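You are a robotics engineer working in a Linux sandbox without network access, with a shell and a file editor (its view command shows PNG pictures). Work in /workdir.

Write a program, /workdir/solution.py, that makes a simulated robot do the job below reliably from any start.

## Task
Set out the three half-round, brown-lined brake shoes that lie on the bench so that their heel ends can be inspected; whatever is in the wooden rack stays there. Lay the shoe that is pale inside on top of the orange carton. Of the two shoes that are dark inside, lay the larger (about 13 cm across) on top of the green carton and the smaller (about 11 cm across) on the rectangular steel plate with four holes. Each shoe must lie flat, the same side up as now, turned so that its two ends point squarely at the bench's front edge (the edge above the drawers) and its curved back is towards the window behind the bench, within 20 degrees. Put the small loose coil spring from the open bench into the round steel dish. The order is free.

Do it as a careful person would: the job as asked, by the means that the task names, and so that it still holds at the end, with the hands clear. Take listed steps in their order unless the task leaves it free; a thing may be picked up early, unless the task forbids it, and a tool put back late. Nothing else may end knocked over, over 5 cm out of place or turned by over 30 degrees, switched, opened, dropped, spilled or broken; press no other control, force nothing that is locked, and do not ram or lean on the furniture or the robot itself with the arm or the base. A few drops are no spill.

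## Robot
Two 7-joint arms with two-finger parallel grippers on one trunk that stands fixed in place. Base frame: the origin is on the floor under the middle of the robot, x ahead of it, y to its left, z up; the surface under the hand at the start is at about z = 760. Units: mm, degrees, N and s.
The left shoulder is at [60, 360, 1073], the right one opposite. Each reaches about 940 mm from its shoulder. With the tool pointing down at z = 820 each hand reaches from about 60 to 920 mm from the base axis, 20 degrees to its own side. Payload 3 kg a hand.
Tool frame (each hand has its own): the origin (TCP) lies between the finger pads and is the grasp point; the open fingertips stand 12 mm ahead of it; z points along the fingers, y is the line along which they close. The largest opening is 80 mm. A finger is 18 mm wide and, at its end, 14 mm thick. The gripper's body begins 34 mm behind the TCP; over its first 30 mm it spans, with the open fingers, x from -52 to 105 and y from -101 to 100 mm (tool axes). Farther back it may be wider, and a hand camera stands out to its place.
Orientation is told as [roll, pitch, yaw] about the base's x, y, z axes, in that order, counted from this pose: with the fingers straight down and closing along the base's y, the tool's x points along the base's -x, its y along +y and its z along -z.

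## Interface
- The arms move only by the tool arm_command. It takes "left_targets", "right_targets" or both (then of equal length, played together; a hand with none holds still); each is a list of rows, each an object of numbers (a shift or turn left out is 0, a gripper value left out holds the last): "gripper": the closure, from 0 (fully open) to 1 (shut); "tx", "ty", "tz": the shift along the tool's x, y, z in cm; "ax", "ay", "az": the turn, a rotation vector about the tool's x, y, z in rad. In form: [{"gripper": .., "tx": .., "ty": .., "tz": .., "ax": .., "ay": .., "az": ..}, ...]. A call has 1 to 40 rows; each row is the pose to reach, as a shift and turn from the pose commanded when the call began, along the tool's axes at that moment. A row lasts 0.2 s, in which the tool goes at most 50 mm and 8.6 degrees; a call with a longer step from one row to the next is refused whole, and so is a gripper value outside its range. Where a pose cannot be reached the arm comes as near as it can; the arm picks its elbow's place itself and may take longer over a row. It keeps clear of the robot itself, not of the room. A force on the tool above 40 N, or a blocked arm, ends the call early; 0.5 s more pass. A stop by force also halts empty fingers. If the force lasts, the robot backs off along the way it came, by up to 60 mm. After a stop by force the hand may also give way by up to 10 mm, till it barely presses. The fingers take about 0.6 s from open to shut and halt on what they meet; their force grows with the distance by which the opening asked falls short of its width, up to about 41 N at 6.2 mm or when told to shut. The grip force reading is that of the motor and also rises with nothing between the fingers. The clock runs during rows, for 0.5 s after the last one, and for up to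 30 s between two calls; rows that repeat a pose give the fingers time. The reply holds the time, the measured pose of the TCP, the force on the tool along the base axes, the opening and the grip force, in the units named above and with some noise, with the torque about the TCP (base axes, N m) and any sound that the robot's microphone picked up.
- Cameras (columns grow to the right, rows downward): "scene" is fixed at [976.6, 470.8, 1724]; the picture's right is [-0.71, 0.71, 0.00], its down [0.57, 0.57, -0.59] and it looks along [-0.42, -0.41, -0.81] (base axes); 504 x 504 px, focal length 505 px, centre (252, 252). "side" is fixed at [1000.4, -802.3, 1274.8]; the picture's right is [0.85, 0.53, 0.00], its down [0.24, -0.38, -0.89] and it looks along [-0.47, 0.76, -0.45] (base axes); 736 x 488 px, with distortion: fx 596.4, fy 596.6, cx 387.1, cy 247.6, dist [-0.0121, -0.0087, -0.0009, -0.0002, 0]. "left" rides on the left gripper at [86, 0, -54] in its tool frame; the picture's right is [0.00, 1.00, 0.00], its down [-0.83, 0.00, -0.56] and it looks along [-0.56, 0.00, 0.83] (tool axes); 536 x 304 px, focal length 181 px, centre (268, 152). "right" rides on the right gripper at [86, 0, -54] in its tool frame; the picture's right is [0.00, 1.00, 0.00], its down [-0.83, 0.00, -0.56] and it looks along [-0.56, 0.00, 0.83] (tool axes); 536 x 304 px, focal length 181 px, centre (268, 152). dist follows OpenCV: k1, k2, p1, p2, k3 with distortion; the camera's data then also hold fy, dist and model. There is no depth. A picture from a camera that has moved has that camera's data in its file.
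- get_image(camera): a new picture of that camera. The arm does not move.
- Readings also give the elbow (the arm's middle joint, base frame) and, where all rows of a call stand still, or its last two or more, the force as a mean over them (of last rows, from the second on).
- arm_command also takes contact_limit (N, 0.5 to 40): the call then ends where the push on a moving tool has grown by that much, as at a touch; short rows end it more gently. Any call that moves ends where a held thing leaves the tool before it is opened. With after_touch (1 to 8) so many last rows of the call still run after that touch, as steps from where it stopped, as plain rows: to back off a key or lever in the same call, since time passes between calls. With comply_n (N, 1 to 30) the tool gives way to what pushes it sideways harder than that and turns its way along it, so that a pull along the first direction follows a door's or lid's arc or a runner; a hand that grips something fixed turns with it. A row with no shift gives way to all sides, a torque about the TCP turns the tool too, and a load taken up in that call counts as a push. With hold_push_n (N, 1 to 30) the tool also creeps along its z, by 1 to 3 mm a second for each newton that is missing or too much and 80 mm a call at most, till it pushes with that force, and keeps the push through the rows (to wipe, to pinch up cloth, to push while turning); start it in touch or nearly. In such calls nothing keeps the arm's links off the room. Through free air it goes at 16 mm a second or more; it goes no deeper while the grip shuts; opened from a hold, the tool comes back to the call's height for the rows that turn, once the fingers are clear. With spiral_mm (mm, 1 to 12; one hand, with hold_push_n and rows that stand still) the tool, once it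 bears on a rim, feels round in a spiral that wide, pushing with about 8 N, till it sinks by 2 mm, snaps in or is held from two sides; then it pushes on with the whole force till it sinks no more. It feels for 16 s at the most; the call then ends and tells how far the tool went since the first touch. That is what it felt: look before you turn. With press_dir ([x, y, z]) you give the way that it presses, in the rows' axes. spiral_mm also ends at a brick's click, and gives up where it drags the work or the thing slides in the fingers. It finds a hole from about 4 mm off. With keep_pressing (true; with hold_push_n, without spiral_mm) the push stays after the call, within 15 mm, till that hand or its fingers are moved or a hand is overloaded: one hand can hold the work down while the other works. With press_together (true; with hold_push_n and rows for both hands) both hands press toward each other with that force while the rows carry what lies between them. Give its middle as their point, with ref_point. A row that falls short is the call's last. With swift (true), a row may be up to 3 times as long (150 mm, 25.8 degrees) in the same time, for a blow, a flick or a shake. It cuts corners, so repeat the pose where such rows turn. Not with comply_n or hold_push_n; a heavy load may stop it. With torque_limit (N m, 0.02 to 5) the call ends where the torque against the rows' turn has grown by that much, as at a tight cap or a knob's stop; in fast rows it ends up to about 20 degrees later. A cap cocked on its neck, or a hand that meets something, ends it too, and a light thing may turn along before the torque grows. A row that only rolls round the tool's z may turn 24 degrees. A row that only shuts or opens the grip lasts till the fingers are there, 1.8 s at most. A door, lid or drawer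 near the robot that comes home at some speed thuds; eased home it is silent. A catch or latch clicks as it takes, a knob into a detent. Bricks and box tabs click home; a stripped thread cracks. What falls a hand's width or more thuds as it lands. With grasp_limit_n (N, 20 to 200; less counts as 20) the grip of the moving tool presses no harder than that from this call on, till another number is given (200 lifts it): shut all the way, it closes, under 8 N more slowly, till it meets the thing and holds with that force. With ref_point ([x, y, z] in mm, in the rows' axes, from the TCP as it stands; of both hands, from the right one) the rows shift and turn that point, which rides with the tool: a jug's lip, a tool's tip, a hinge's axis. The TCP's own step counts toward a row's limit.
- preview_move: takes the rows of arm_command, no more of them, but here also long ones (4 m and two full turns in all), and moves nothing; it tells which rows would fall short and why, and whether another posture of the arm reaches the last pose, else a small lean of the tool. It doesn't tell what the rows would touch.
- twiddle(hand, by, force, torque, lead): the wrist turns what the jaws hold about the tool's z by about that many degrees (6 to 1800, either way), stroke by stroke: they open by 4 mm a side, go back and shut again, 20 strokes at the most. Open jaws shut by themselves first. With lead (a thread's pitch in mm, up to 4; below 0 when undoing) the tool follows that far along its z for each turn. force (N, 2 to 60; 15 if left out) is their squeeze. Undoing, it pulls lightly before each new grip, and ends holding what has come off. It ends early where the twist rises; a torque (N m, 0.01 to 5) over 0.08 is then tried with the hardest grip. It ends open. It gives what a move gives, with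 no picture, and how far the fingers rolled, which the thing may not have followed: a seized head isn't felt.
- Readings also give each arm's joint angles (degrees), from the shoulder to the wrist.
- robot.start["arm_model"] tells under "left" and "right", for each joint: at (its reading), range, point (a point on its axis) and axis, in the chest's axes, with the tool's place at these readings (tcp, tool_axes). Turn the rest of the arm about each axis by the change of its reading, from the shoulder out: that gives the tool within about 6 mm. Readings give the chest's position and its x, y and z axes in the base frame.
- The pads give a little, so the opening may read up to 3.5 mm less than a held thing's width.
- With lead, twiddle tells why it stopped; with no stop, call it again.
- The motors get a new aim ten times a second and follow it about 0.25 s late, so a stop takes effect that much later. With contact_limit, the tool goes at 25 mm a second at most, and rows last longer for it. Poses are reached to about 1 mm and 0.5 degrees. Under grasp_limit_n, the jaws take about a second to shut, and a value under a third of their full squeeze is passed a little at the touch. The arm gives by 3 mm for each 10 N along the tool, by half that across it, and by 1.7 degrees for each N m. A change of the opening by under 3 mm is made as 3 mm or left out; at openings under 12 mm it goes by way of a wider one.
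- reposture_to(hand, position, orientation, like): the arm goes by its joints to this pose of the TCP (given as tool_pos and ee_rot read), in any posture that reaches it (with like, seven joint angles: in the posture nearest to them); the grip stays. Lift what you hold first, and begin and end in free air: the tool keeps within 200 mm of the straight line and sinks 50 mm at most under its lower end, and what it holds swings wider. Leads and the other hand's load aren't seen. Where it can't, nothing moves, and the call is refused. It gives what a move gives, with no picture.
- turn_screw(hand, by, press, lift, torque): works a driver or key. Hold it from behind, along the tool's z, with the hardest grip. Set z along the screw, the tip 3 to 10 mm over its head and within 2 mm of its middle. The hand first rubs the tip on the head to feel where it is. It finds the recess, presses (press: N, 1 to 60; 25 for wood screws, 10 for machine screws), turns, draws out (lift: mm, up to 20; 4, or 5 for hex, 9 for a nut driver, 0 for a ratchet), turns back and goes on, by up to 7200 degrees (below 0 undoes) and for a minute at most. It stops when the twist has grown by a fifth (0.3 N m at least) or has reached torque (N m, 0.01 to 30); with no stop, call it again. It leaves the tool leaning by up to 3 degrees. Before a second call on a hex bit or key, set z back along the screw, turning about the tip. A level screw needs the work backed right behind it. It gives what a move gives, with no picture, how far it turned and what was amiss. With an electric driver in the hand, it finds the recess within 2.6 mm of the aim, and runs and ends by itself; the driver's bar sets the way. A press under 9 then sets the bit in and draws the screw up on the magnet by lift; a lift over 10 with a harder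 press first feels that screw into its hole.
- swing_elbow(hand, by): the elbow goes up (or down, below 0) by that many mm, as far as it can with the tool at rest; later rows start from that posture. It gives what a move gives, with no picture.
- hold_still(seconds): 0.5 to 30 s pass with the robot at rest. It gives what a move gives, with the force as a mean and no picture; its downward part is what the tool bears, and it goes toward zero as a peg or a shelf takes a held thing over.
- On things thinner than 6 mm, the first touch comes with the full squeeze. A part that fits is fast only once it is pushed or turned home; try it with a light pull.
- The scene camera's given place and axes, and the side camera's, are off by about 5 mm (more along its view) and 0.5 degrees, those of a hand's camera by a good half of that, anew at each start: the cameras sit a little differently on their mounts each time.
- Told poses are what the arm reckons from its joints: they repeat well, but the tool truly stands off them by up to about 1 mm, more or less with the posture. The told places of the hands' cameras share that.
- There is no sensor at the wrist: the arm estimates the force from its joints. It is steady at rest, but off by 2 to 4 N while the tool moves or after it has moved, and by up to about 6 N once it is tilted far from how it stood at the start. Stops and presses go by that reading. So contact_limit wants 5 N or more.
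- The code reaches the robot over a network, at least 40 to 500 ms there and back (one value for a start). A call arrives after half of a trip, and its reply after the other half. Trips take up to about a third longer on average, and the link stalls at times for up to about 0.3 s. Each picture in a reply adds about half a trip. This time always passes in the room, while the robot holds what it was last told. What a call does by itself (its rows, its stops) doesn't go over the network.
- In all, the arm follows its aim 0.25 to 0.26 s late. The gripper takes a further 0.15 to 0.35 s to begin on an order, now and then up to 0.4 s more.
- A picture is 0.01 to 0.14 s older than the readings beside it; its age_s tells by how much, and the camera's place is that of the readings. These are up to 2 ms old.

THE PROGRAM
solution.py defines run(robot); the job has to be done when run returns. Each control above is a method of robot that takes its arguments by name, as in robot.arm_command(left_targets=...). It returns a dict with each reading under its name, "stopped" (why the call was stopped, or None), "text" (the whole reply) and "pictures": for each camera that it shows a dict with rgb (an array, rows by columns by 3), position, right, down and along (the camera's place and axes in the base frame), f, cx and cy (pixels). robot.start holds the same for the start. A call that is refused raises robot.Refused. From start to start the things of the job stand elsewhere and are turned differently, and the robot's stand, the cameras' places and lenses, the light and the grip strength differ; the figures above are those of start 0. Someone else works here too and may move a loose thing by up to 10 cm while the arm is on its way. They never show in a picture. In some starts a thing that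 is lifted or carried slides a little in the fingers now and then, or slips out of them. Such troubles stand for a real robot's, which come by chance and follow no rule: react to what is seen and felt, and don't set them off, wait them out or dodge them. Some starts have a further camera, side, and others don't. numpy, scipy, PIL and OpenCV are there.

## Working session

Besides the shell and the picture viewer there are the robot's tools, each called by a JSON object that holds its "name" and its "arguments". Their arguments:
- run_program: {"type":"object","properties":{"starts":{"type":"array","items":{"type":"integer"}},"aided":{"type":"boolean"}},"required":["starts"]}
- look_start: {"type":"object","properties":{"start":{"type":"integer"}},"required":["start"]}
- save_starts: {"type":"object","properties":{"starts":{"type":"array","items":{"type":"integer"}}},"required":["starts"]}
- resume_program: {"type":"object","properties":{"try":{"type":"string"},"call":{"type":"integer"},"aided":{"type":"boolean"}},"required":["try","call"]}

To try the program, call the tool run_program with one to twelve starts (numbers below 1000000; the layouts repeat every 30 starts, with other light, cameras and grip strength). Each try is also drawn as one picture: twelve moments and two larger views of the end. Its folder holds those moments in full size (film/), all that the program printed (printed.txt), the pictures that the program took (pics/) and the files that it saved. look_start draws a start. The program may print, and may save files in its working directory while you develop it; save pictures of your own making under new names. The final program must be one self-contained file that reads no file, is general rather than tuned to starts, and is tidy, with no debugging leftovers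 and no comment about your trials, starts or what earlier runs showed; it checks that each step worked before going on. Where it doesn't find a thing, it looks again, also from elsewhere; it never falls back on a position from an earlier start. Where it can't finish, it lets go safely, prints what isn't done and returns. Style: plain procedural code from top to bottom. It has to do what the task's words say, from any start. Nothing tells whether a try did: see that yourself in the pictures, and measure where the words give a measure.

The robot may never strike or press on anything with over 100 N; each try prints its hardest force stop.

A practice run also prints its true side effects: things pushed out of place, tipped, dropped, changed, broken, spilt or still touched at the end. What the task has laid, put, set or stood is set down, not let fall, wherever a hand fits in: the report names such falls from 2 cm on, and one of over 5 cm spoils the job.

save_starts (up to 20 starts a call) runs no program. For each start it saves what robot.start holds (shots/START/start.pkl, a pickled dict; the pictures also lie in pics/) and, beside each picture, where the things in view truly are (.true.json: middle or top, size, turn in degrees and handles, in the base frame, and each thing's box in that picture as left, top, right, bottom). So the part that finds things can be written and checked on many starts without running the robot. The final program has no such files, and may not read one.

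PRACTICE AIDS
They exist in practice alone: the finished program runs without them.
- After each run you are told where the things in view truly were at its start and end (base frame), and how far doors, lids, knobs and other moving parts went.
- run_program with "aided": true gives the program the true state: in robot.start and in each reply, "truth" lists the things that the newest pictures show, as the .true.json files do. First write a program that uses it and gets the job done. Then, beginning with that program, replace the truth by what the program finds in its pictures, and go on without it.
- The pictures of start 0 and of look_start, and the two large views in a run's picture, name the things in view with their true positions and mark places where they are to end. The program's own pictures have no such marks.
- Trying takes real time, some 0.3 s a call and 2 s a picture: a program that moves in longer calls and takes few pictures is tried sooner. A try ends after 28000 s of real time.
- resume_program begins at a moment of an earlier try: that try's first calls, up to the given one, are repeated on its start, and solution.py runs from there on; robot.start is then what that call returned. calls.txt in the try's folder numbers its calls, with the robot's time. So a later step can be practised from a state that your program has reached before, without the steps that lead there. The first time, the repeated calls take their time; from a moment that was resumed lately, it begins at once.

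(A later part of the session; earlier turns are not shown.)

```bash
cd /workdir && ls runs | tail -12 && wc -l dev/*.py && cat runs/008_start7/log.txt | cut -c1-220 | head -220
```

```text
005_start8
005_start9
006_start14
006_start16
006_start17
007_start0
008_start1
008_start11
008_start2
008_start6
008_start7
008_start9
   93 dev/aided.py
   25 dev/base0.py
   30 dev/base1.py
   28 dev/common.py
    3 dev/d.py
    8 dev/ed.py
   24 dev/lib.py
  323 dev/main.py
  369 dev/motion.py
  323 dev/motion_old.py
   15 dev/sum.py
   13 dev/sv.py
    9 dev/t1.py
   11 dev/t10.py
   12 dev/t11.py
   28 dev/t2.py
   20 dev/t3.py
   31 dev/t4.py
   17 dev/t5.py
   11 dev/t6.py
   10 dev/t7.py
   11 dev/t8.py
   25 dev/t9.py
    5 dev/t9b.py
   61 dev/v1.py
  277 dev/vision.py
   65 dev/wrap.py
 1847 total
> survey n 0
 identify dish True [779 335 760 0.0] score (0.41 0.15) err [0.2 -0.2 0.0 0.0] tilt 0.00
 identify green carton True [818 -321 760 94] score (0.51 0.24) err [-0.4 -1.2 0.0 0.0] tilt 0.00
 identify orange carton True [534 -377 760 148] score (0.65 0.34) err [0.6 -1.2 0.0 0.0] tilt 0.00
 identify plate True [815 184 760 31] score (0.71 0.28) err [1.2 -0.4 0.0 0.0] tilt 0.00
 identify spring True [472 374 760 0.0] score (0.38 0.20) err [1.0 -1.2 0.0 0.0] tilt 0.00
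 identify large dark shoe True [607 232 760 -53] score (0.63 0.58) err [23 187 0.0 -93] tilt 0.00
 identify pale shoe True [586 44 760 42] score (0.63 0.58) err [-21 -189 0.0 94] tilt 0.00
 identify small dark shoe True [615 442 760 -164] score (0.60 0.43) err [0.3 -0.7 0.0 -3.5] tilt 0.00
< survey [-1.9 2.4 -1.4 0.2 -0.2 -0.3] [-1.2 0.5 1.0 0.1 -0.1 -0.0] -0.24 [607 232 760 -53] [606 233 760 -51 0.0]
> lay spring 30.00 n 119
 < plan (1.72 left [0.0 0.0 24 180 -8.0] [779 335 764 0.0] True)
 > pick_up left spring [0.0 0.0 24 180 -8.0] n 119
  recheck spring True [472 374 760 0.0] score (0.56) err [1.0 -1.2 0.0 0.0] tilt 0.00
  recheck spring True [472 374 760 0.0] score (0.29) err [1.0 -1.2 0.0 0.0] tilt 0.00
 < pick_up True t 170.00 gap 20.20 (spring [0.3 0.3 24 -180 -7.9]) [472 374 784 -180 -7.9] [-20 18.3 15.6 147 -14.5 24 -171]
 > carry left [779 335 764 0.0] True n 126
   STOP 128 t 173.40 stopped in row 9 (left hand): the held thing left the tool; the comman [684 349 836] [-14.9 36 17.6 103 -13.8 51 -170] [1.3 -0.3 0.1]
 < carry None t 173.40 gap 0.00 (spring [0.3 0.3 24 -180 -7.9]) [684 349 836 -180 -8.0] [-14.9 36 17.6 103 -13.8 51 -170]
 > search left spring [684 349] n 129
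  identify spring False None score (0.12 0.11) true [670 361 756 164 90]
  identify spring False None score (0.18 0.17) true [670 361 756 164 90]
 < search False
> lay large dark shoe 30.00 n 149
 < plan (2.65 right [29 39 14.5 -37 0.0] [785 -321 850 -0.2] True)
 > pick_up right large dark shoe [29 39 14.5 -37 0.0] n 150
  recheck large dark shoe True [584 45 760 44] score (0.55) err [0.0 -0.7 0.0 4.5] tilt 0.00
  recheck large dark shoe True [584 46 760 50] score (0.55) err [0.0 0.1 0.0 10.5] tilt 0.00
 < pick_up True t 219.80 gap 22.10 (large dark shoe [27 38 14.1 -42 -0.0]) [573 93 774 13.5 -0.0] [12.9 55 34 91 -39 46 49]
 > carry right [785 -321 850 -0.2] True n 158
  recheck green carton True [818 -321 760 94] score (0.41) err [-0.4 -1.2 0.0 0.0] tilt 0.00
 < carry [785 -321 850 -0.2] t 227.20 gap 21.80 (large dark shoe [27 38 14.1 -42 -0.0]) [811 -283 901 -42 -0.2] [-11.7 52 26 70 -23 63 59]
  release at 0.10 gap 21.80 STOPPED
 < set_down True t 234.70 gap 44.00  [812 -282 908 -42 0.1] [-10.8 51 26 69 -22 64 58]
 > inspect large dark shoe right n 165
  recheck green carton True [818 -321 760 94] score (0.39) err [-0.4 -1.2 0.0 0.0] tilt 0.00
  recheck large dark shoe True [785 -323 850 -8.5] score (0.55) err [0.3 -0.6 0.0 0.5] tilt 0.00
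> lay pale shoe 30.00 n 167
 < plan (0.67 right [48 0.0 15.9 -90 10.0] [501 -377 830 -0.2] True)
 > pick_up right pale shoe [48 0.0 15.9 -90 10.0] n 167
  recheck pale shoe True [606 233 760 -50] score (0.73) err [0.1 -0.2 0.0 1.0] tilt 0.00
  recheck pale shoe True [606 233 760 -47] score (0.68) err [0.1 -0.2 0.0 4.0] tilt 0.00
 < pick_up True t 254.20 gap 22.10 (pale shoe [47 -0.2 16.8 267 10.1]) [640 198 777 223 10.1] [16.9 80 53 56 -63 57 -158]
 > carry right [501 -377 830 -0.2] True n 175
  recheck orange carton True [534 -377 760 148] score (0.47) err [0.6 -1.2 0.0 0.0] tilt 0.00
 < carry [501 -377 830 -0.2] t 267.50 gap 22.10 (pale shoe [47 -0.2 16.8 267 10.1]) [547 -377 884 -94 9.9] [-33 9.6 29 140 10.0 33 81]
  release at -0.10 gap 22.10 STOPPED
 < set_down True t 275.60 gap 44.00  [547 -378 890 -94 10.3] [-36 8.8 31 140 10.6 33 80]
 > inspect pale shoe right n 183
  recheck orange carton True [534 -377 760 148] score (0.62) err [0.6 -1.2 0.0 0.0] tilt 0.00
  recheck pale shoe True [501 -378 830 -5.0] score (0.71) err [0.8 -0.0 0.0 -1.0] tilt 0.00
> lay small dark shoe 30.00 n 185
 < plan (1.51 left [38 0.0 15.9 90 10.0] [788 184 768 -0.2] True)
 > pick_up left small dark shoe [38 0.0 15.9 90 10.0] n 186
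  recheck small dark shoe True [614 442 760 -159] score (0.63) err [-0.5 -0.7 0.0 1.0] tilt 0.00
  recheck small dark shoe True [614 443 760 -166] score (0.67) err [-0.5 0.1 0.0 -5.5] tilt 0.00
 < pick_up True t 294.90 gap 21.00 (small dark shoe [37 -1.1 15.1 92 10.0]) [577 433 775 -75 10.0] [-22 30 13.5 128 -37 28 -52]
 > carry left [788 184 768 -0.2] True n 194
   STOP 196 t 298.20 stopped in row 5 (left hand): the held thing left the tool; the comman [582 416 803] [-19.9 27 14.4 126 -26 36 -35] [2.3 0.0 0.3]
 < carry None t 298.20 gap 0.00 (small dark shoe [37 -1.1 15.1 92 10.0]) [582 416 803 -50 9.9] [-19.9 27 14.4 126 -26 36 -35]
 > search left small dark shoe [582 416] n 197
  identify small dark shoe True [609 446 760 -144] score (0.63 0.26) err [-0.3 -1.0 0.0 -0.5] tilt 0.00
 < search True
 < plan (1.51 left [38 0.0 15.9 90 10.0] [788 184 768 -0.2] True)
 > pick_up left small dark shoe [38 0.0 15.9 90 10.0] n 207
  recheck small dark shoe True [609 446 760 -144] score (0.63) err [-0.3 -1.0 0.0 -0.5] tilt 0.00
  recheck small dark shoe True [608 446 760 -148] score (0.61) err [-1.1 -1.0 0.0 -4.0] tilt 0.00
 < pick_up True t 319.60 gap 21.00 (small dark shoe [37 1.2 16.2 96 9.7]) [576 426 776 -58 9.7] [-20 30 13.1 127 -31 31 -40]
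 > carry left [788 184 768 -0.2] True n 215
  recheck plate True [815 184 760 31] score (0.46) err [1.2 -0.4 0.0 0.0] tilt 0.00
 < carry [788 184 768 -0.2] t 327.30 gap 21.00 (small dark shoe [37 1.2 16.2 96 9.7]) [825 185 822 96 9.5] [11.0 61 0.2 60 10.8 57 101]
  release at 0.00 gap 21.00 STOPPED
 < set_down True t 335.10 gap 44.00  [825 184 828 95 9.8] [11.1 60 0.1 61 11.1 57 101]
 > inspect small dark shoe left n 222
  recheck plate True [815 184 760 31] score (0.57) err [1.2 -0.4 0.0 0.0] tilt 0.00
  recheck small dark shoe True [788 182 768 6.0] score (0.57) err [1.4 -1.2 0.0 0.0] tilt 0.00
> inspect small dark shoe n 224
 recheck plate True [815 184 760 31] score (0.56) err [1.2 -0.4 0.0 0.0] tilt 0.00
 recheck small dark shoe True [788 183 768 7.5] score (0.59) err [1.4 -0.4 0.0 1.5] tilt 0.00
> inspect pale shoe n 226
 recheck orange carton True [534 -377 760 148] score (0.69) err [0.6 -1.2 0.0 0.0] tilt 0.00
 recheck pale shoe True [501 -378 830 -3.5] score (0.66) err [0.8 -0.0 0.0 0.5] tilt 0.00
> inspect large dark shoe n 229
 recheck green carton True [818 -321 760 94] score (0.32) err [-0.4 -1.2 0.0 0.0] tilt 0.00
 recheck large dark shoe True [785 -323 850 -7.0] score (0.52) err [0.3 -0.6 0.0 2.0] tilt 0.00
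> survey n 231
 identify dish True [730 325 760 0.0] score (0.39 0.14) err [0.6 -0.8 0.0 0.0] tilt 0.00
 identify green carton True [818 -321 760 94] score (0.33 0.22) err [0.4 -1.2 0.0 0.0] tilt 0.00
 identify orange carton True [533 -377 760 148] score (0.58 0.26) err [-0.2 -1.2 0.0 0.0] tilt 0.00
 identify plate True [814 183 760 31] score (0.54 0.21) err [0.4 -1.2 0.0 0.0] tilt 0.00
 identify fallen spring True [668 359 760 75] score (0.16 0.15) err [-2.0 -2.0 4.0 0.0] tilt 90.00
 identify large dark shoe True [500 -378 830 -4.0] score (0.27 0.24) err [-285 -56 -20.0 5.0] tilt 0.00
 identify pale shoe True [785 -322 850 -7.0] score (0.27 0.27) err [285 55 20.0 -3.0] tilt 0.00
 identify small dark shoe True [788 182 768 5.5] score (0.33 0.29) err [1.7 -0.9 0.0 -0.5] tilt 0.00
< survey [-1.8 2.5 -1.4 0.2 -0.2 -0.4] [-1.2 0.4 0.9 0.1 -0.1 -0.0] -0.11 [500 -378 830 -4.0] [500 -378 830 -4.0 0.0]
> lay spring 30.00 n 349
 < plan (77.42 left [0.0 0.0 17.2 0.0 25] [730 325 764 320] True)
> lay large dark shoe 30.00 n 349
> lay pale shoe 30.00 n 349
> lay small dark shoe 30.00 n 349
> inspect small dark shoe n 349
 recheck plate True [814 183 760 31] score (0.64) err [0.4 -1.2 0.0 0.0] tilt 0.00
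 recheck small dark shoe True [788 183 768 7.5] score (0.62) err [0.9 -0.1 0.0 1.5] tilt 0.00
> inspect pale shoe n 351
 recheck orange carton True [533 -377 760 148] score (0.70) err [-0.2 -1.2 0.0 0.0] tilt 0.00
 recheck pale shoe True [500 -378 830 -2.0] score (0.63) err [0.7 0.2 0.0 2.0] tilt 0.00
> inspect large dark shoe n 354
 recheck green carton True [818 -321 760 94] score (0.33) err [0.4 -1.2 0.0 0.0] tilt 0.00
 recheck large dark shoe True [785 -322 850 -7.0] score (0.51) err [0.2 -0.3 0.0 2.0] tilt 0.00
> lay spring 120.00 n 357
 < plan (77.42 left [0.0 0.0 17.2 0.0 25] [730 325 764 320] True)
 > pick_up left fallen spring [0.0 0.0 17.2 0.0 25] n 358
  recheck fallen spring True [672 363 760 75] score (0.34) err [2.4 2.2 4.0 0.0] tilt 90.00
  recheck fallen spring True [670 369 760 82] score (0.31) err [0.4 8.2 4.0 0.0] tilt 90.00
 < pick_up True t 546.90 gap 24.90 (fallen spring [0.4 -0.8 19.0 -0.0 25]) [671 370 779 82 25] [-144 -56 130 102 73 70 33]
 > carry left [730 325 764 320] True n 365
   > search left dish [730 325] n 368
    identify dish False None score (0.12 0.12) true [629 342 831 -10.0 30]
    identify dish False None score (0.19 0.17) true [545 524 831 -112 28]
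   < search False
  recheck dish False None score (0.19 0.17) true [545 524 831 -112 28]
 < carry None t 591.40 gap 21.80 (fallen spring [0.4 -0.8 19.0 -0.0 25]) [586 481 903 -140 -0.1] [-127 -33 112 127 42 48 -182]
   release at 0.70 gap 24.60 STOPPED
  < set_down True t 601.00 gap 43.70  [585 393 824 -140 25] [-119 -41 131 135 70 8.5 -187]
 < put_aside True
 > inspect spring left n 393
   CALL 395 reposture_to {'hand': 'left', 'position': [420.0, 520.0, 1060.0], 'orientation': [0, 0, 0], 'like': [-23.9731701311504, -26.32402578435837, 0.0, 147.1470203253395, 0.0009050520246821845, 59.182433475031644, -
  recheck fallen spring True [587 386 760 -139] score (0.25) err [-5.2 -7.0 4.0 0.0] tilt 90.00
> lay large dark shoe 120.00 n 397
> lay pale shoe 120.00 n 397
> lay small dark shoe 120.00 n 397
> inspect small dark shoe n 397
 recheck plate True [814 183 760 31] score (0.53) err [0.4 -1.2 0.0 0.0] tilt 0.00
 recheck small dark shoe False [788 187 768 -15.0] score (0.63) err [1.7 -1.8 0.0 -6.0] tilt 0.00
> inspect pale shoe n 399
 recheck orange carton True [533 -377 760 148] score (0.70) err [-0.2 -1.2 0.0 0.0] tilt 0.00
 recheck pale shoe True [500 -378 830 -2.0] score (0.65) err [0.7 0.2 0.0 2.0] tilt 0.00
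> inspect large dark shoe n 402
 recheck green carton True [818 -321 760 94] score (0.33) err [0.4 -1.2 0.0 0.0] tilt 0.00
 recheck large dark shoe True [785 -322 850 -7.0] score (0.52) err [0.2 -0.3 0.0 2.0] tilt 0.00
> survey n 405
  CALL 456 reposture_to {'hand': 'right', 'position': [420.0, -520.0, 1060.0], 'orientation': [0, 0, 0], 'like': [-23.97290565204463, -26.31195176140783, 0.0, 147.1270873699815, 0.00778723368586135, 59.18444554186158, -2
 identify dish True [551 443 760 0.0] score (0.41 0.15) err [1.2 -2.2 0.0 0.0] tilt 0.00
 identify green carton True [818 -320 760 94] score (0.35 0.20) err [-0.4 -0.4 0.0 0.0] tilt 0.00
 identify orange carton True [534 -377 760 148] score (0.56 0.21) err [0.6 -1.2 0.0 0.0] tilt 0.00
 identify plate True [814 183 760 31] score (0.56 0.28) err [0.4 -1.2 0.0 0.0] tilt 0.00
 identify fallen spring True [596 391 760 44] score (0.20 0.19) err [4.0 -2.0 4.0 0.0] tilt 90.00
 identify large dark shoe True [500 -378 830 -4.0] score (0.29 0.28) err [-285 -56 -20.0 5.0] tilt 0.00
 identify pale shoe True [782 -325 850 -8.5] score (0.29 0.29) err [282 53 20.0 -4.5] tilt 0.00
 identify small dark shoe True [788 187 768 -11.5] score (0.30 0.30) err [1.7 -1.8 0.0 -2.5] tilt 0.00
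< survey [-1.8 2.9 -1.3 0.3 -0.2 -0.3] [-1.2 0.2 1.2 0.1 -0.1 0.0] -0.12 [500 -378 830 -4.0] [500 -378 830 -4.0 0.0]
> lay spring 120.00 n 525
 < plan (9.82 left [0.0 0.0 14.5 0.0 0.0] [551 443 764 20.0] True)
 > pick_up left fallen spring [0.0 0.0 14.5 0.0 0.0] n 525
  recheck fallen spring True [596 390 760 34] score (0.41) err [4.0 -2.8 4.0 0.0] tilt 90.00
  recheck fallen spring True [596 390 760 30] score (0.28) err [4.0 -2.8 4.0 0.0] tilt 90.00
 < pick_up True t 804.40 gap 24.90 (fallen spring [1.2 -0.3 16.8 -0.3 -0.2]) [597 390 777 29 -0.2] [-134 -43 134 124 54 36 -10.0]
 > carry left [551 443 764 20.0] True n 532
   > search left dish [551 443] n 535
    identify dish False None score (0.13 0.11) true [462 555 837 -136 23]
    identify dish False None score (0.22 0.18) true [392 652 831 -135 25]
   < search False
  recheck dish False None score (0.22 0.18) true [392 652 831 -135 25]
 < carry None t 845.10 gap 21.60 (fallen spring [1.2 -0.3 16.8 -0.3 -0.2]) [418 599 901 20.0 12.0] [-126 -39 94 139 42 60 -44]
   release at 1.20 gap 24.60 STOPPED
  < set_down True t 855.30 gap 43.70  [613 570 822 20.0 -0.3] [-145 -52 121 114 60 51 -37]
 < put_aside True
 > inspect spring left n 560
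   CALL 562 reposture_to {'hand': 'left', 'position': [420.0, 520.0, 1060.0], 'orientation': [0, 0, 0], 'like': [-23.9731701311504, -26.32402578435837, 0.0, 147.1470203253395, 0.0009050520246821845, 59.182433475031644, -
   > search left fallen spring [612 570] n 564
    identify fallen spring True [618 556 760 19.5] score (0.10 0.10) err [2.0 -1.8 4.0 0.0] tilt 90.00
   < search True
  recheck fallen spring False [618 556 760 19.5] score (0.10 0.10) err [2.0 -1.8 4.0 0.0] tilt 90.00
> lay large dark shoe 120.00 n 574
> lay pale shoe 120.00 n 574
> lay small dark shoe 120.00 n 574
> inspect small dark shoe n 574
 recheck plate True [814 183 760 31] score (0.50) err [0.4 -1.2 0.0 0.0] tilt 0.00
 recheck small dark shoe True [788 188 768 -5.5] score (0.64) err [1.7 -1.0 0.0 3.5] tilt 0.00
> inspect pale shoe n 576
 recheck orange carton True [534 -377 760 148] score (0.69) err [0.6 -1.2 0.0 0.0] tilt 0.00
 recheck pale shoe True [500 -378 830 -3.5] score (0.66) err [0.7 0.2 0.0 0.5] tilt 0.00
> inspect large dark shoe n 579
 recheck green carton True [818 -320 760 94] score (0.29) err [-0.4 -0.4 0.0 0.0] tilt 0.00
 recheck large dark shoe True [784 -322 850 -8.5] score (0.53) err [-0.6 -0.3 0.0 0.5] tilt 0.00
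END 891.30 cpu 253.81 (pale shoe [500 -378 830 -4.0 0.0]) (orange carton [533 -376 760 148 0.0]) (large dark shoe [785 -322 850 -9.0 0.0]) (green carton [818 -320 760 95 0.0]) (small dark shoe [786 189 768 -9.0 0.0]) (pl
```

```bash
cd /workdir && cat dev/main.py
```

```text
def forms(thing):
    """The shapes in which a thing may be found."""
    return ("spring", "fallen spring") if "spring" in thing else (thing,)


def form_now(job, thing):
    return next((kind for kind in forms(thing) if kind in job.places), None)


def least_score(kind):
    return LEAST_SCORE[kind.split()[-1]]


def identify(job, views, thing, low, high):
    """Finds a thing between two corners, on the bench or on a support, and notes its place. Tells whether it did."""
    for kind in forms(thing):
        job.places.pop(kind, None)
    shoes = [middle(kind, place) for kind, place in job.places.items() if "shoe" in kind and "shoe" in thing]
    levels = [(None, BENCH, low, high)]
    for support in SUPPORTS if thing in TARGET else ():
        centre = job.places.get(support, np.full(2, np.inf))[:2]
        if (low - 60 < centre).all() and (centre < high + 60).all():
            levels.append((support, seat(job, support), centre - 90, centre + 90))
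    best = (0.03, None, None)
    for kind in forms(thing):
        for support, *window in levels:
            for score, place in candidates(views, kind, *window, 2 + len(shoes)):
                centre = middle(kind, place)
                apart = all(np.hypot(*(centre - other)) > 14 for other in shoes)
                if apart and score - least_score(kind) > best[0] and (support is None or inset(job, support, centre) > 0):
                    best = (score - least_score(kind), kind, place)
    if best[1]:
        job.places[best[1]] = best[2]
    return best[1] is not None


def photograph(job, hand, mask_fingers=True):
    picture = job.robot.get_image(camera=hand)["pictures"][hand]
    load = load_points(*job.held[hand]) if hand in job.held else None
    return correct(job, make_view(hand, picture, gap(job, hand) if mask_fingers else None, load))


def confirm(view, kind, place):
    """The place of a thing if the view shows it near where it is expected, else None."""
    reach = 6 if "spring" in kind else 20
    score, found = candidates([view], kind, place[2], place[:2] - reach, place[:2] + reach, 1)[0]
    return found if score > least_score(kind) + 0.08 * (np.hypot(*(found - place)[:2]) > 8) else None


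def park(job, hand):
    """Takes the hand up and aside, and untwists the arm there."""
    pose = np.array([420.0, 520 * SIDE[hand], 1060, 0, 0])
    if np.linalg.norm(pose_now(job, hand) - pose) > 10:
        travel(job, hand, pose)
    like = joints(job, hand, pose[None])[0][0]
    if abs(job.reply[hand + "_joint angles"] - like).max() > 60 and pose_now(job, hand)[2] > 1000:
        job.reply = job.robot.reposture_to(hand=hand, position=pose[:3].tolist(), orientation=[0, 0, 0], like=like.tolist())
        job.yaw[hand] = 0.0


def take_turn(job, hand):
    """Makes room for one hand to work."""
    park(job, "left" if hand == "right" else "right")
    if abs(job.reply[hand + "_joint angles"][2]) > 80 and hand not in job.held:
        park(job, hand)


def survey_poses(hand):
    if hand == "right":
        return [(450, -470, 1100, 0, 10), (450, -200, 1100, 0, 10), (620, -80, 1100, 0, 0), (640, -330, 1100, 0, 0),
                (640, -580, 1100, 0, 0), (720, -470, 1100, 80, 10), (780, -600, 1100, 160, 25), (820, -400, 1100, 175, 25),
                (790, -200, 1100, 180, 25), (600, -150, 1100, 180, 10), (580, -460, 1100, 165, 10), (520, -330, 1100, 90, 10)]
    return [(430, 450, 960, 0, 12), (430, 240, 960, 0, 12), (430, 20, 960, 0, 12), (580, 0, 960, 0, 0), (580, 230, 960, 0, 0),
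            (580, 460, 960, 0, 0), (750, 440, 960, 0, 0), (750, 250, 960, 0, 0), (720, 60, 960, 0, 0), (760, 200, 960, -100, 12),
            (800, 100, 950, -180, 25), (830, 340, 950, -170, 25), (660, 440, 960, -160, 12), (660, 220, 960, -180, 12),
            (640, 0, 960, -180, 12), (500, 100, 960, -180, 12), (500, 340, 960, -160, 12)]


def survey(job):
    """Photographs the whole bench in stereo pairs, from other places each time, finds the things and charts the rest."""
    shift, pairs = np.r_[polar(45 * (job.surveys > 0), 110 * job.surveys), 0, 0, 0], []
    job.surveys += 1
    for hand in ("right", "left"):
        take_turn(job, hand)
        for pose in survey_poses(hand) + shift:
            travel(job, hand, pose, 80)
            first = photograph(job, hand)
            if glide(job, hand, pose_now(job, hand) + np.r_[polar(40, pose[3] + 90), 0, 0, 0], 22):
                pairs.append((first, photograph(job, hand)))
        park(job, hand)
    calibrate(job, [first for first, _ in pairs])
    views = [correct(job, first) for first, _ in pairs]
    job.places = {}
    for thing in SUPPORTS + THINGS:
        identify(job, views, thing, *WORK_AREA)
    large = sorted((paleness(views, kind, job.places[kind]), tuple(job.places.pop(kind)))
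                   for kind in ("pale shoe", "large dark shoe") if kind in job.places)
    names = ["pale shoe"] if len(large) == 1 and large[0][0] > -0.27 else ["large dark shoe", "pale shoe"]
    job.places.update({kind: np.array(place) for kind, (_, place) in zip(names, large)})
    chart(job, height_map([(first, correct(job, second)) for first, second in pairs]))


def viewpoint(job, hand, point, distance, yaw):
    """The easiest pose from which the hand's camera sees a point from that distance, near that yaw: cost and pose."""
    turned, lean = lattice((0, -30, 30, -60, 60, -100, 100, 180), (0, 12, 25)).T
    poses = np.column_stack([np.zeros((len(lean), 3)), yaw + turned, lean])
    poses[:, :3] = point - tool_axes(poses) @ (CAMERA_AT + distance * np.array([-0.47, 0, 0.883]))
    costs = pose_costs(job, hand, relief(job), poses, 80) + abs(turned) / 40 + lean / 30
    return costs.min(), poses[costs.argmin()]


def view_from(job, hand, point, distance, yaw=None):
    """A view of a point, or None if the hand cannot look at it."""
    cost, pose = viewpoint(job, hand, point, distance, pose_now(job, hand)[3] if yaw is None else yaw)
    if cost < TOUCHING and travel(job, hand, pose, None if hand in job.held else 80):
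        return photograph(job, hand)
    return None


def search(job, hand, thing, centre):
    """Looks for a thing round a point from several sides, first near it, then farther out."""
    views, level = [], BENCH + max(20, lookup(grow(relief(job), 40), centre).clip(0, 90))
    for reach, spread in ((130, 60), (260, 150)):
        for offset in np.array([(0, 0), (-1, -1), (1, -1), (1, 1), (-1, 1)]) * spread:
            views.append(view_from(job, hand, np.r_[centre + offset, level], 200))
        views = [view for view in views if view is not None]
        if len(views) > 1 and identify(job, views, thing, centre - reach, centre + reach):
            return True
    for kind in forms(thing):
        job.places.pop(kind, None)
    return False


def top_of(kind, place):
    return np.r_[middle(kind, place), place[2] + HEIGHT[kind]]


def alike(kind, place, other):
    """Whether two places of a thing are much the same."""
    return (place is not None and np.hypot(*(middle(kind, place) - middle(kind, other))) < 8
            and ("shoe" not in kind or abs(wrap(place[3] - other[3])) < 9))


def recheck(job, hand, kind, view):
    """Notes where a thing is now, searching if the view does not show it. Tells whether it is about where it was."""
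    before = job.places[kind]
    found = None if view is None else confirm(view, kind, before)
    if found is None:
        search(job, hand, kind, middle(kind, before))
        return False
    moved = not alike(kind, found, before)
    if kind in TARGET or moved:
        turned = 0 if kind == "spring" else wrap(2 * (found[3] - before[3])) / 2 if kind in SIDES else found[3] - before[3]
        job.places[kind] = np.r_[found[:3], before[3] + turned]
    return not moved


def back_off(job, hand):
    """Opens the fingers and draws them up."""
    job.held.pop(hand, None)
    glide(job, hand, pose_now(job, hand), 10, OPENING)
    glide(job, hand, raised(pose_now(job, hand), 45), 15)


def holding(job, hand):
    return 15 < gap(job, hand) < 27


def pick_up(job, hand, kind, hold):
    """Looks at the thing twice on the way down and grips it. Tells whether it is held."""
    place = job.places[kind]
    if not recheck(job, hand, kind, view_from(job, hand, top_of(kind, place), 175, place[3] + hold[3])):
        return False
    if travel(job, hand, raised(to_base(hold, job.places[kind]), 42), OPENING):
        if not recheck(job, hand, kind, photograph(job, hand)):
            return False
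        pick = to_base(hold, job.places[kind])
        glide(job, hand, raised(pick, 36), 12)
        glide(job, hand, pick, 5, contact_limit=8)
        height = pose_now(job, hand)[2] - pick[2]
        if height < 9:
            glide(job, hand, raised(pick, height + 1.5 if height > 2 else 0), 10, 0)
            found = job.places[kind] if "spring" in kind else confirm(photograph(job, hand, False), kind, job.places[kind])
            if holding(job, hand) and found is not None:
                job.held[hand] = (kind, to_thing(pose_now(job, hand), found))
                return True
        back_off(job, hand)
    job.failed[hand].append(to_base(hold, job.places[kind]))
    return False


def best_end(job, hand, ends):
    """The easiest of these places for what the hand holds, or None if none will do."""
    kind, hold = job.held[hand]
    costs = [pose_costs(job, hand, relief(job, without=kind), to_base(hold[None], end))[0] + extra for end, extra in ends]
    return ends[np.argmin(costs)][0] if min(costs, default=np.inf) < TOUCHING else None


def carry(job, hand, end, last):
    """Brings the held thing over its end, following a target that has been moved. Returns the end reached, or None."""
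    kind, hold = job.held[hand]
    glide(job, hand, raised(pose_now(job, hand), 24), 12)
    for _ in range(4):
        if end is None or not holding(job, hand):
            break
        if travel(job, hand, raised(to_base(hold, end), 38)):
            if not last or recheck(job, hand, TARGET[kind], photograph(job, hand)):
                return end
            end = best_end(job, hand, goals(job, kind)) if TARGET[kind] in job.places else None
    return None


def set_down(job, hand, end):
    """Lowers the held thing till it rests, and lets go. Tells whether it was still held by then."""
    kind, hold = job.held[hand]
    put = to_base(hold, end)
    glide(job, hand, raised(put, 5), 5, contact_limit=6)
    if pose_now(job, hand)[2] > put[2] + 7 and holding(job, hand):
        glide(job, hand, raised(put, 5), 2, contact_limit=11)
    if not job.reply["stopped"] and holding(job, hand):
        glide(job, hand, raised(put, -9), 1.5, contact_limit=6)
    if not holding(job, hand):
        return False
    job.places[kind] = end
    back_off(job, hand)
    return True


def put_aside(job, hand):
    """Sets what the hand holds down on the bare bench nearby."""
    (kind, hold), pose = job.held[hand], pose_now(job, hand)
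    end = best_end(job, hand, [(spot, 0) for spot in free_spots(job, kind, pose[:2], pose[3] - hold[3])])
    if end is None or not travel(job, hand, raised(to_base(hold, end), 30)):
        pose = pose_now(job, hand)
        yaw = pose[3] - hold[3]
        end = np.r_[pose[:2] - turn(hold[:2], yaw), BENCH, yaw]
    return set_down(job, hand, end)


def in_place(job, thing):
    """Whether the thing lies on its target as asked, with a margin."""
    kind, target = form_now(job, thing), TARGET[thing]
    if kind is None or target not in job.places or abs(job.places[kind][2] - seat(job, target)) > 2:
        return False
    place = job.places[kind]
    if "spring" in kind:
        return inset(job, target, place[:2]) > 16
    weight = place[:2] + polar(0.6 * RADIUS[kind], place[3])
    return inset(job, target, weight) > min(SIDES[target]) / 2 - 22 and abs(wrap(place[3] - job.heading)) < 15


def inspect(job, thing, hand=None):
    """Looks at a thing and at its target again."""
    kind = form_now(job, thing)
    point = top_of(kind, job.places[kind])
    hand = hand or min(SIDE, key=lambda side: viewpoint(job, side, point, 175, pose_now(job, side)[3])[0] - SIDE[side] * point[1] / 200)
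    take_turn(job, hand)
    view = view_from(job, hand, point, 175)
    if TARGET[kind] in job.places and inset(job, TARGET[kind], point[:2]) > 0:
        recheck(job, hand, TARGET[kind], view)
    recheck(job, hand, kind, view)


def lay(job, thing, most_cost):
    """Takes a thing to its target, finding it again whenever it has been moved or has slipped."""
    lays = 0
    for _ in range(25):
        kind = form_now(job, thing)
        if kind is None or TARGET[kind] not in job.places or thing in job.laid and in_place(job, thing):
            return
        cost, hand, hold, end, last = plan(job, kind)
        if not cost < (TOUCHING if in_place(job, thing) else most_cost):
            return
        take_turn(job, hand)
        if not pick_up(job, hand, kind, hold):
            continue
        job.laid.discard(thing)
        reached = carry(job, hand, end, last)
        if holding(job, hand) and (put_aside(job, hand) if reached is None else set_down(job, hand, reached)):
            lays += last
            inspect(job, thing, hand)
            if reached is not None and (lays > 2 or "spring" in kind or alike(kind, job.places.get(kind), reached)):
                job.laid.add(thing)
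        else:
            del job.held[hand], job.places[kind]
            fell_at = pose_now(job, hand)
            glide(job, hand, raised(fell_at, 70), 30)
            search(job, hand, thing, fell_at[:2])


def work(job):
    """Lays out the things, crowded ones last, and goes round again for whatever is not in place on a last look."""
    for most_cost in (TOUCHING, TOUCHING, 4 * TOUCHING, 4 * TOUCHING):
        if any(form_now(job, thing) is None for thing in THINGS + SUPPORTS):
            survey(job)
        for thing in THINGS:
            lay(job, thing, most_cost)
        for thing in THINGS[::-1]:
            if in_place(job, thing):
                inspect(job, thing)
        if all(in_place(job, thing) for thing in THINGS):
            return


def run(robot):
    model = {hand: {key: np.array(value, float) for key, value in robot.start["arm_model"][hand].items()} for hand in SIDE}
    job = SimpleNamespace(robot=robot, reply=robot.start, model=model, chest=np.array(robot.start["chest position"]),
                          yaw=dict.fromkeys(SIDE, 0.0), mount=dict.fromkeys(SIDE, np.zeros(6)), cast=dict.fromkeys(SIDE, np.zeros(3, np.float32)),
                          clutter=np.zeros(MAP_SIZE[::-1], np.float32), bare=np.ones(MAP_SIZE[::-1], bool), heading=0.0,
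                          places={}, held={}, laid=set(), failed={hand: [] for hand in SIDE}, surveys=0)
    try:
        work(job)
    except robot.Refused as refusal:
        print("A move was refused:", refusal)
        for hand in list(job.held):
            put_aside(job, hand)
    for hand in SIDE:
        park(job, hand)
    for thing in THINGS:
        if not in_place(job, thing):
            print(f"Not done: the {thing} is not laid out on the {TARGET[thing]}.")
```

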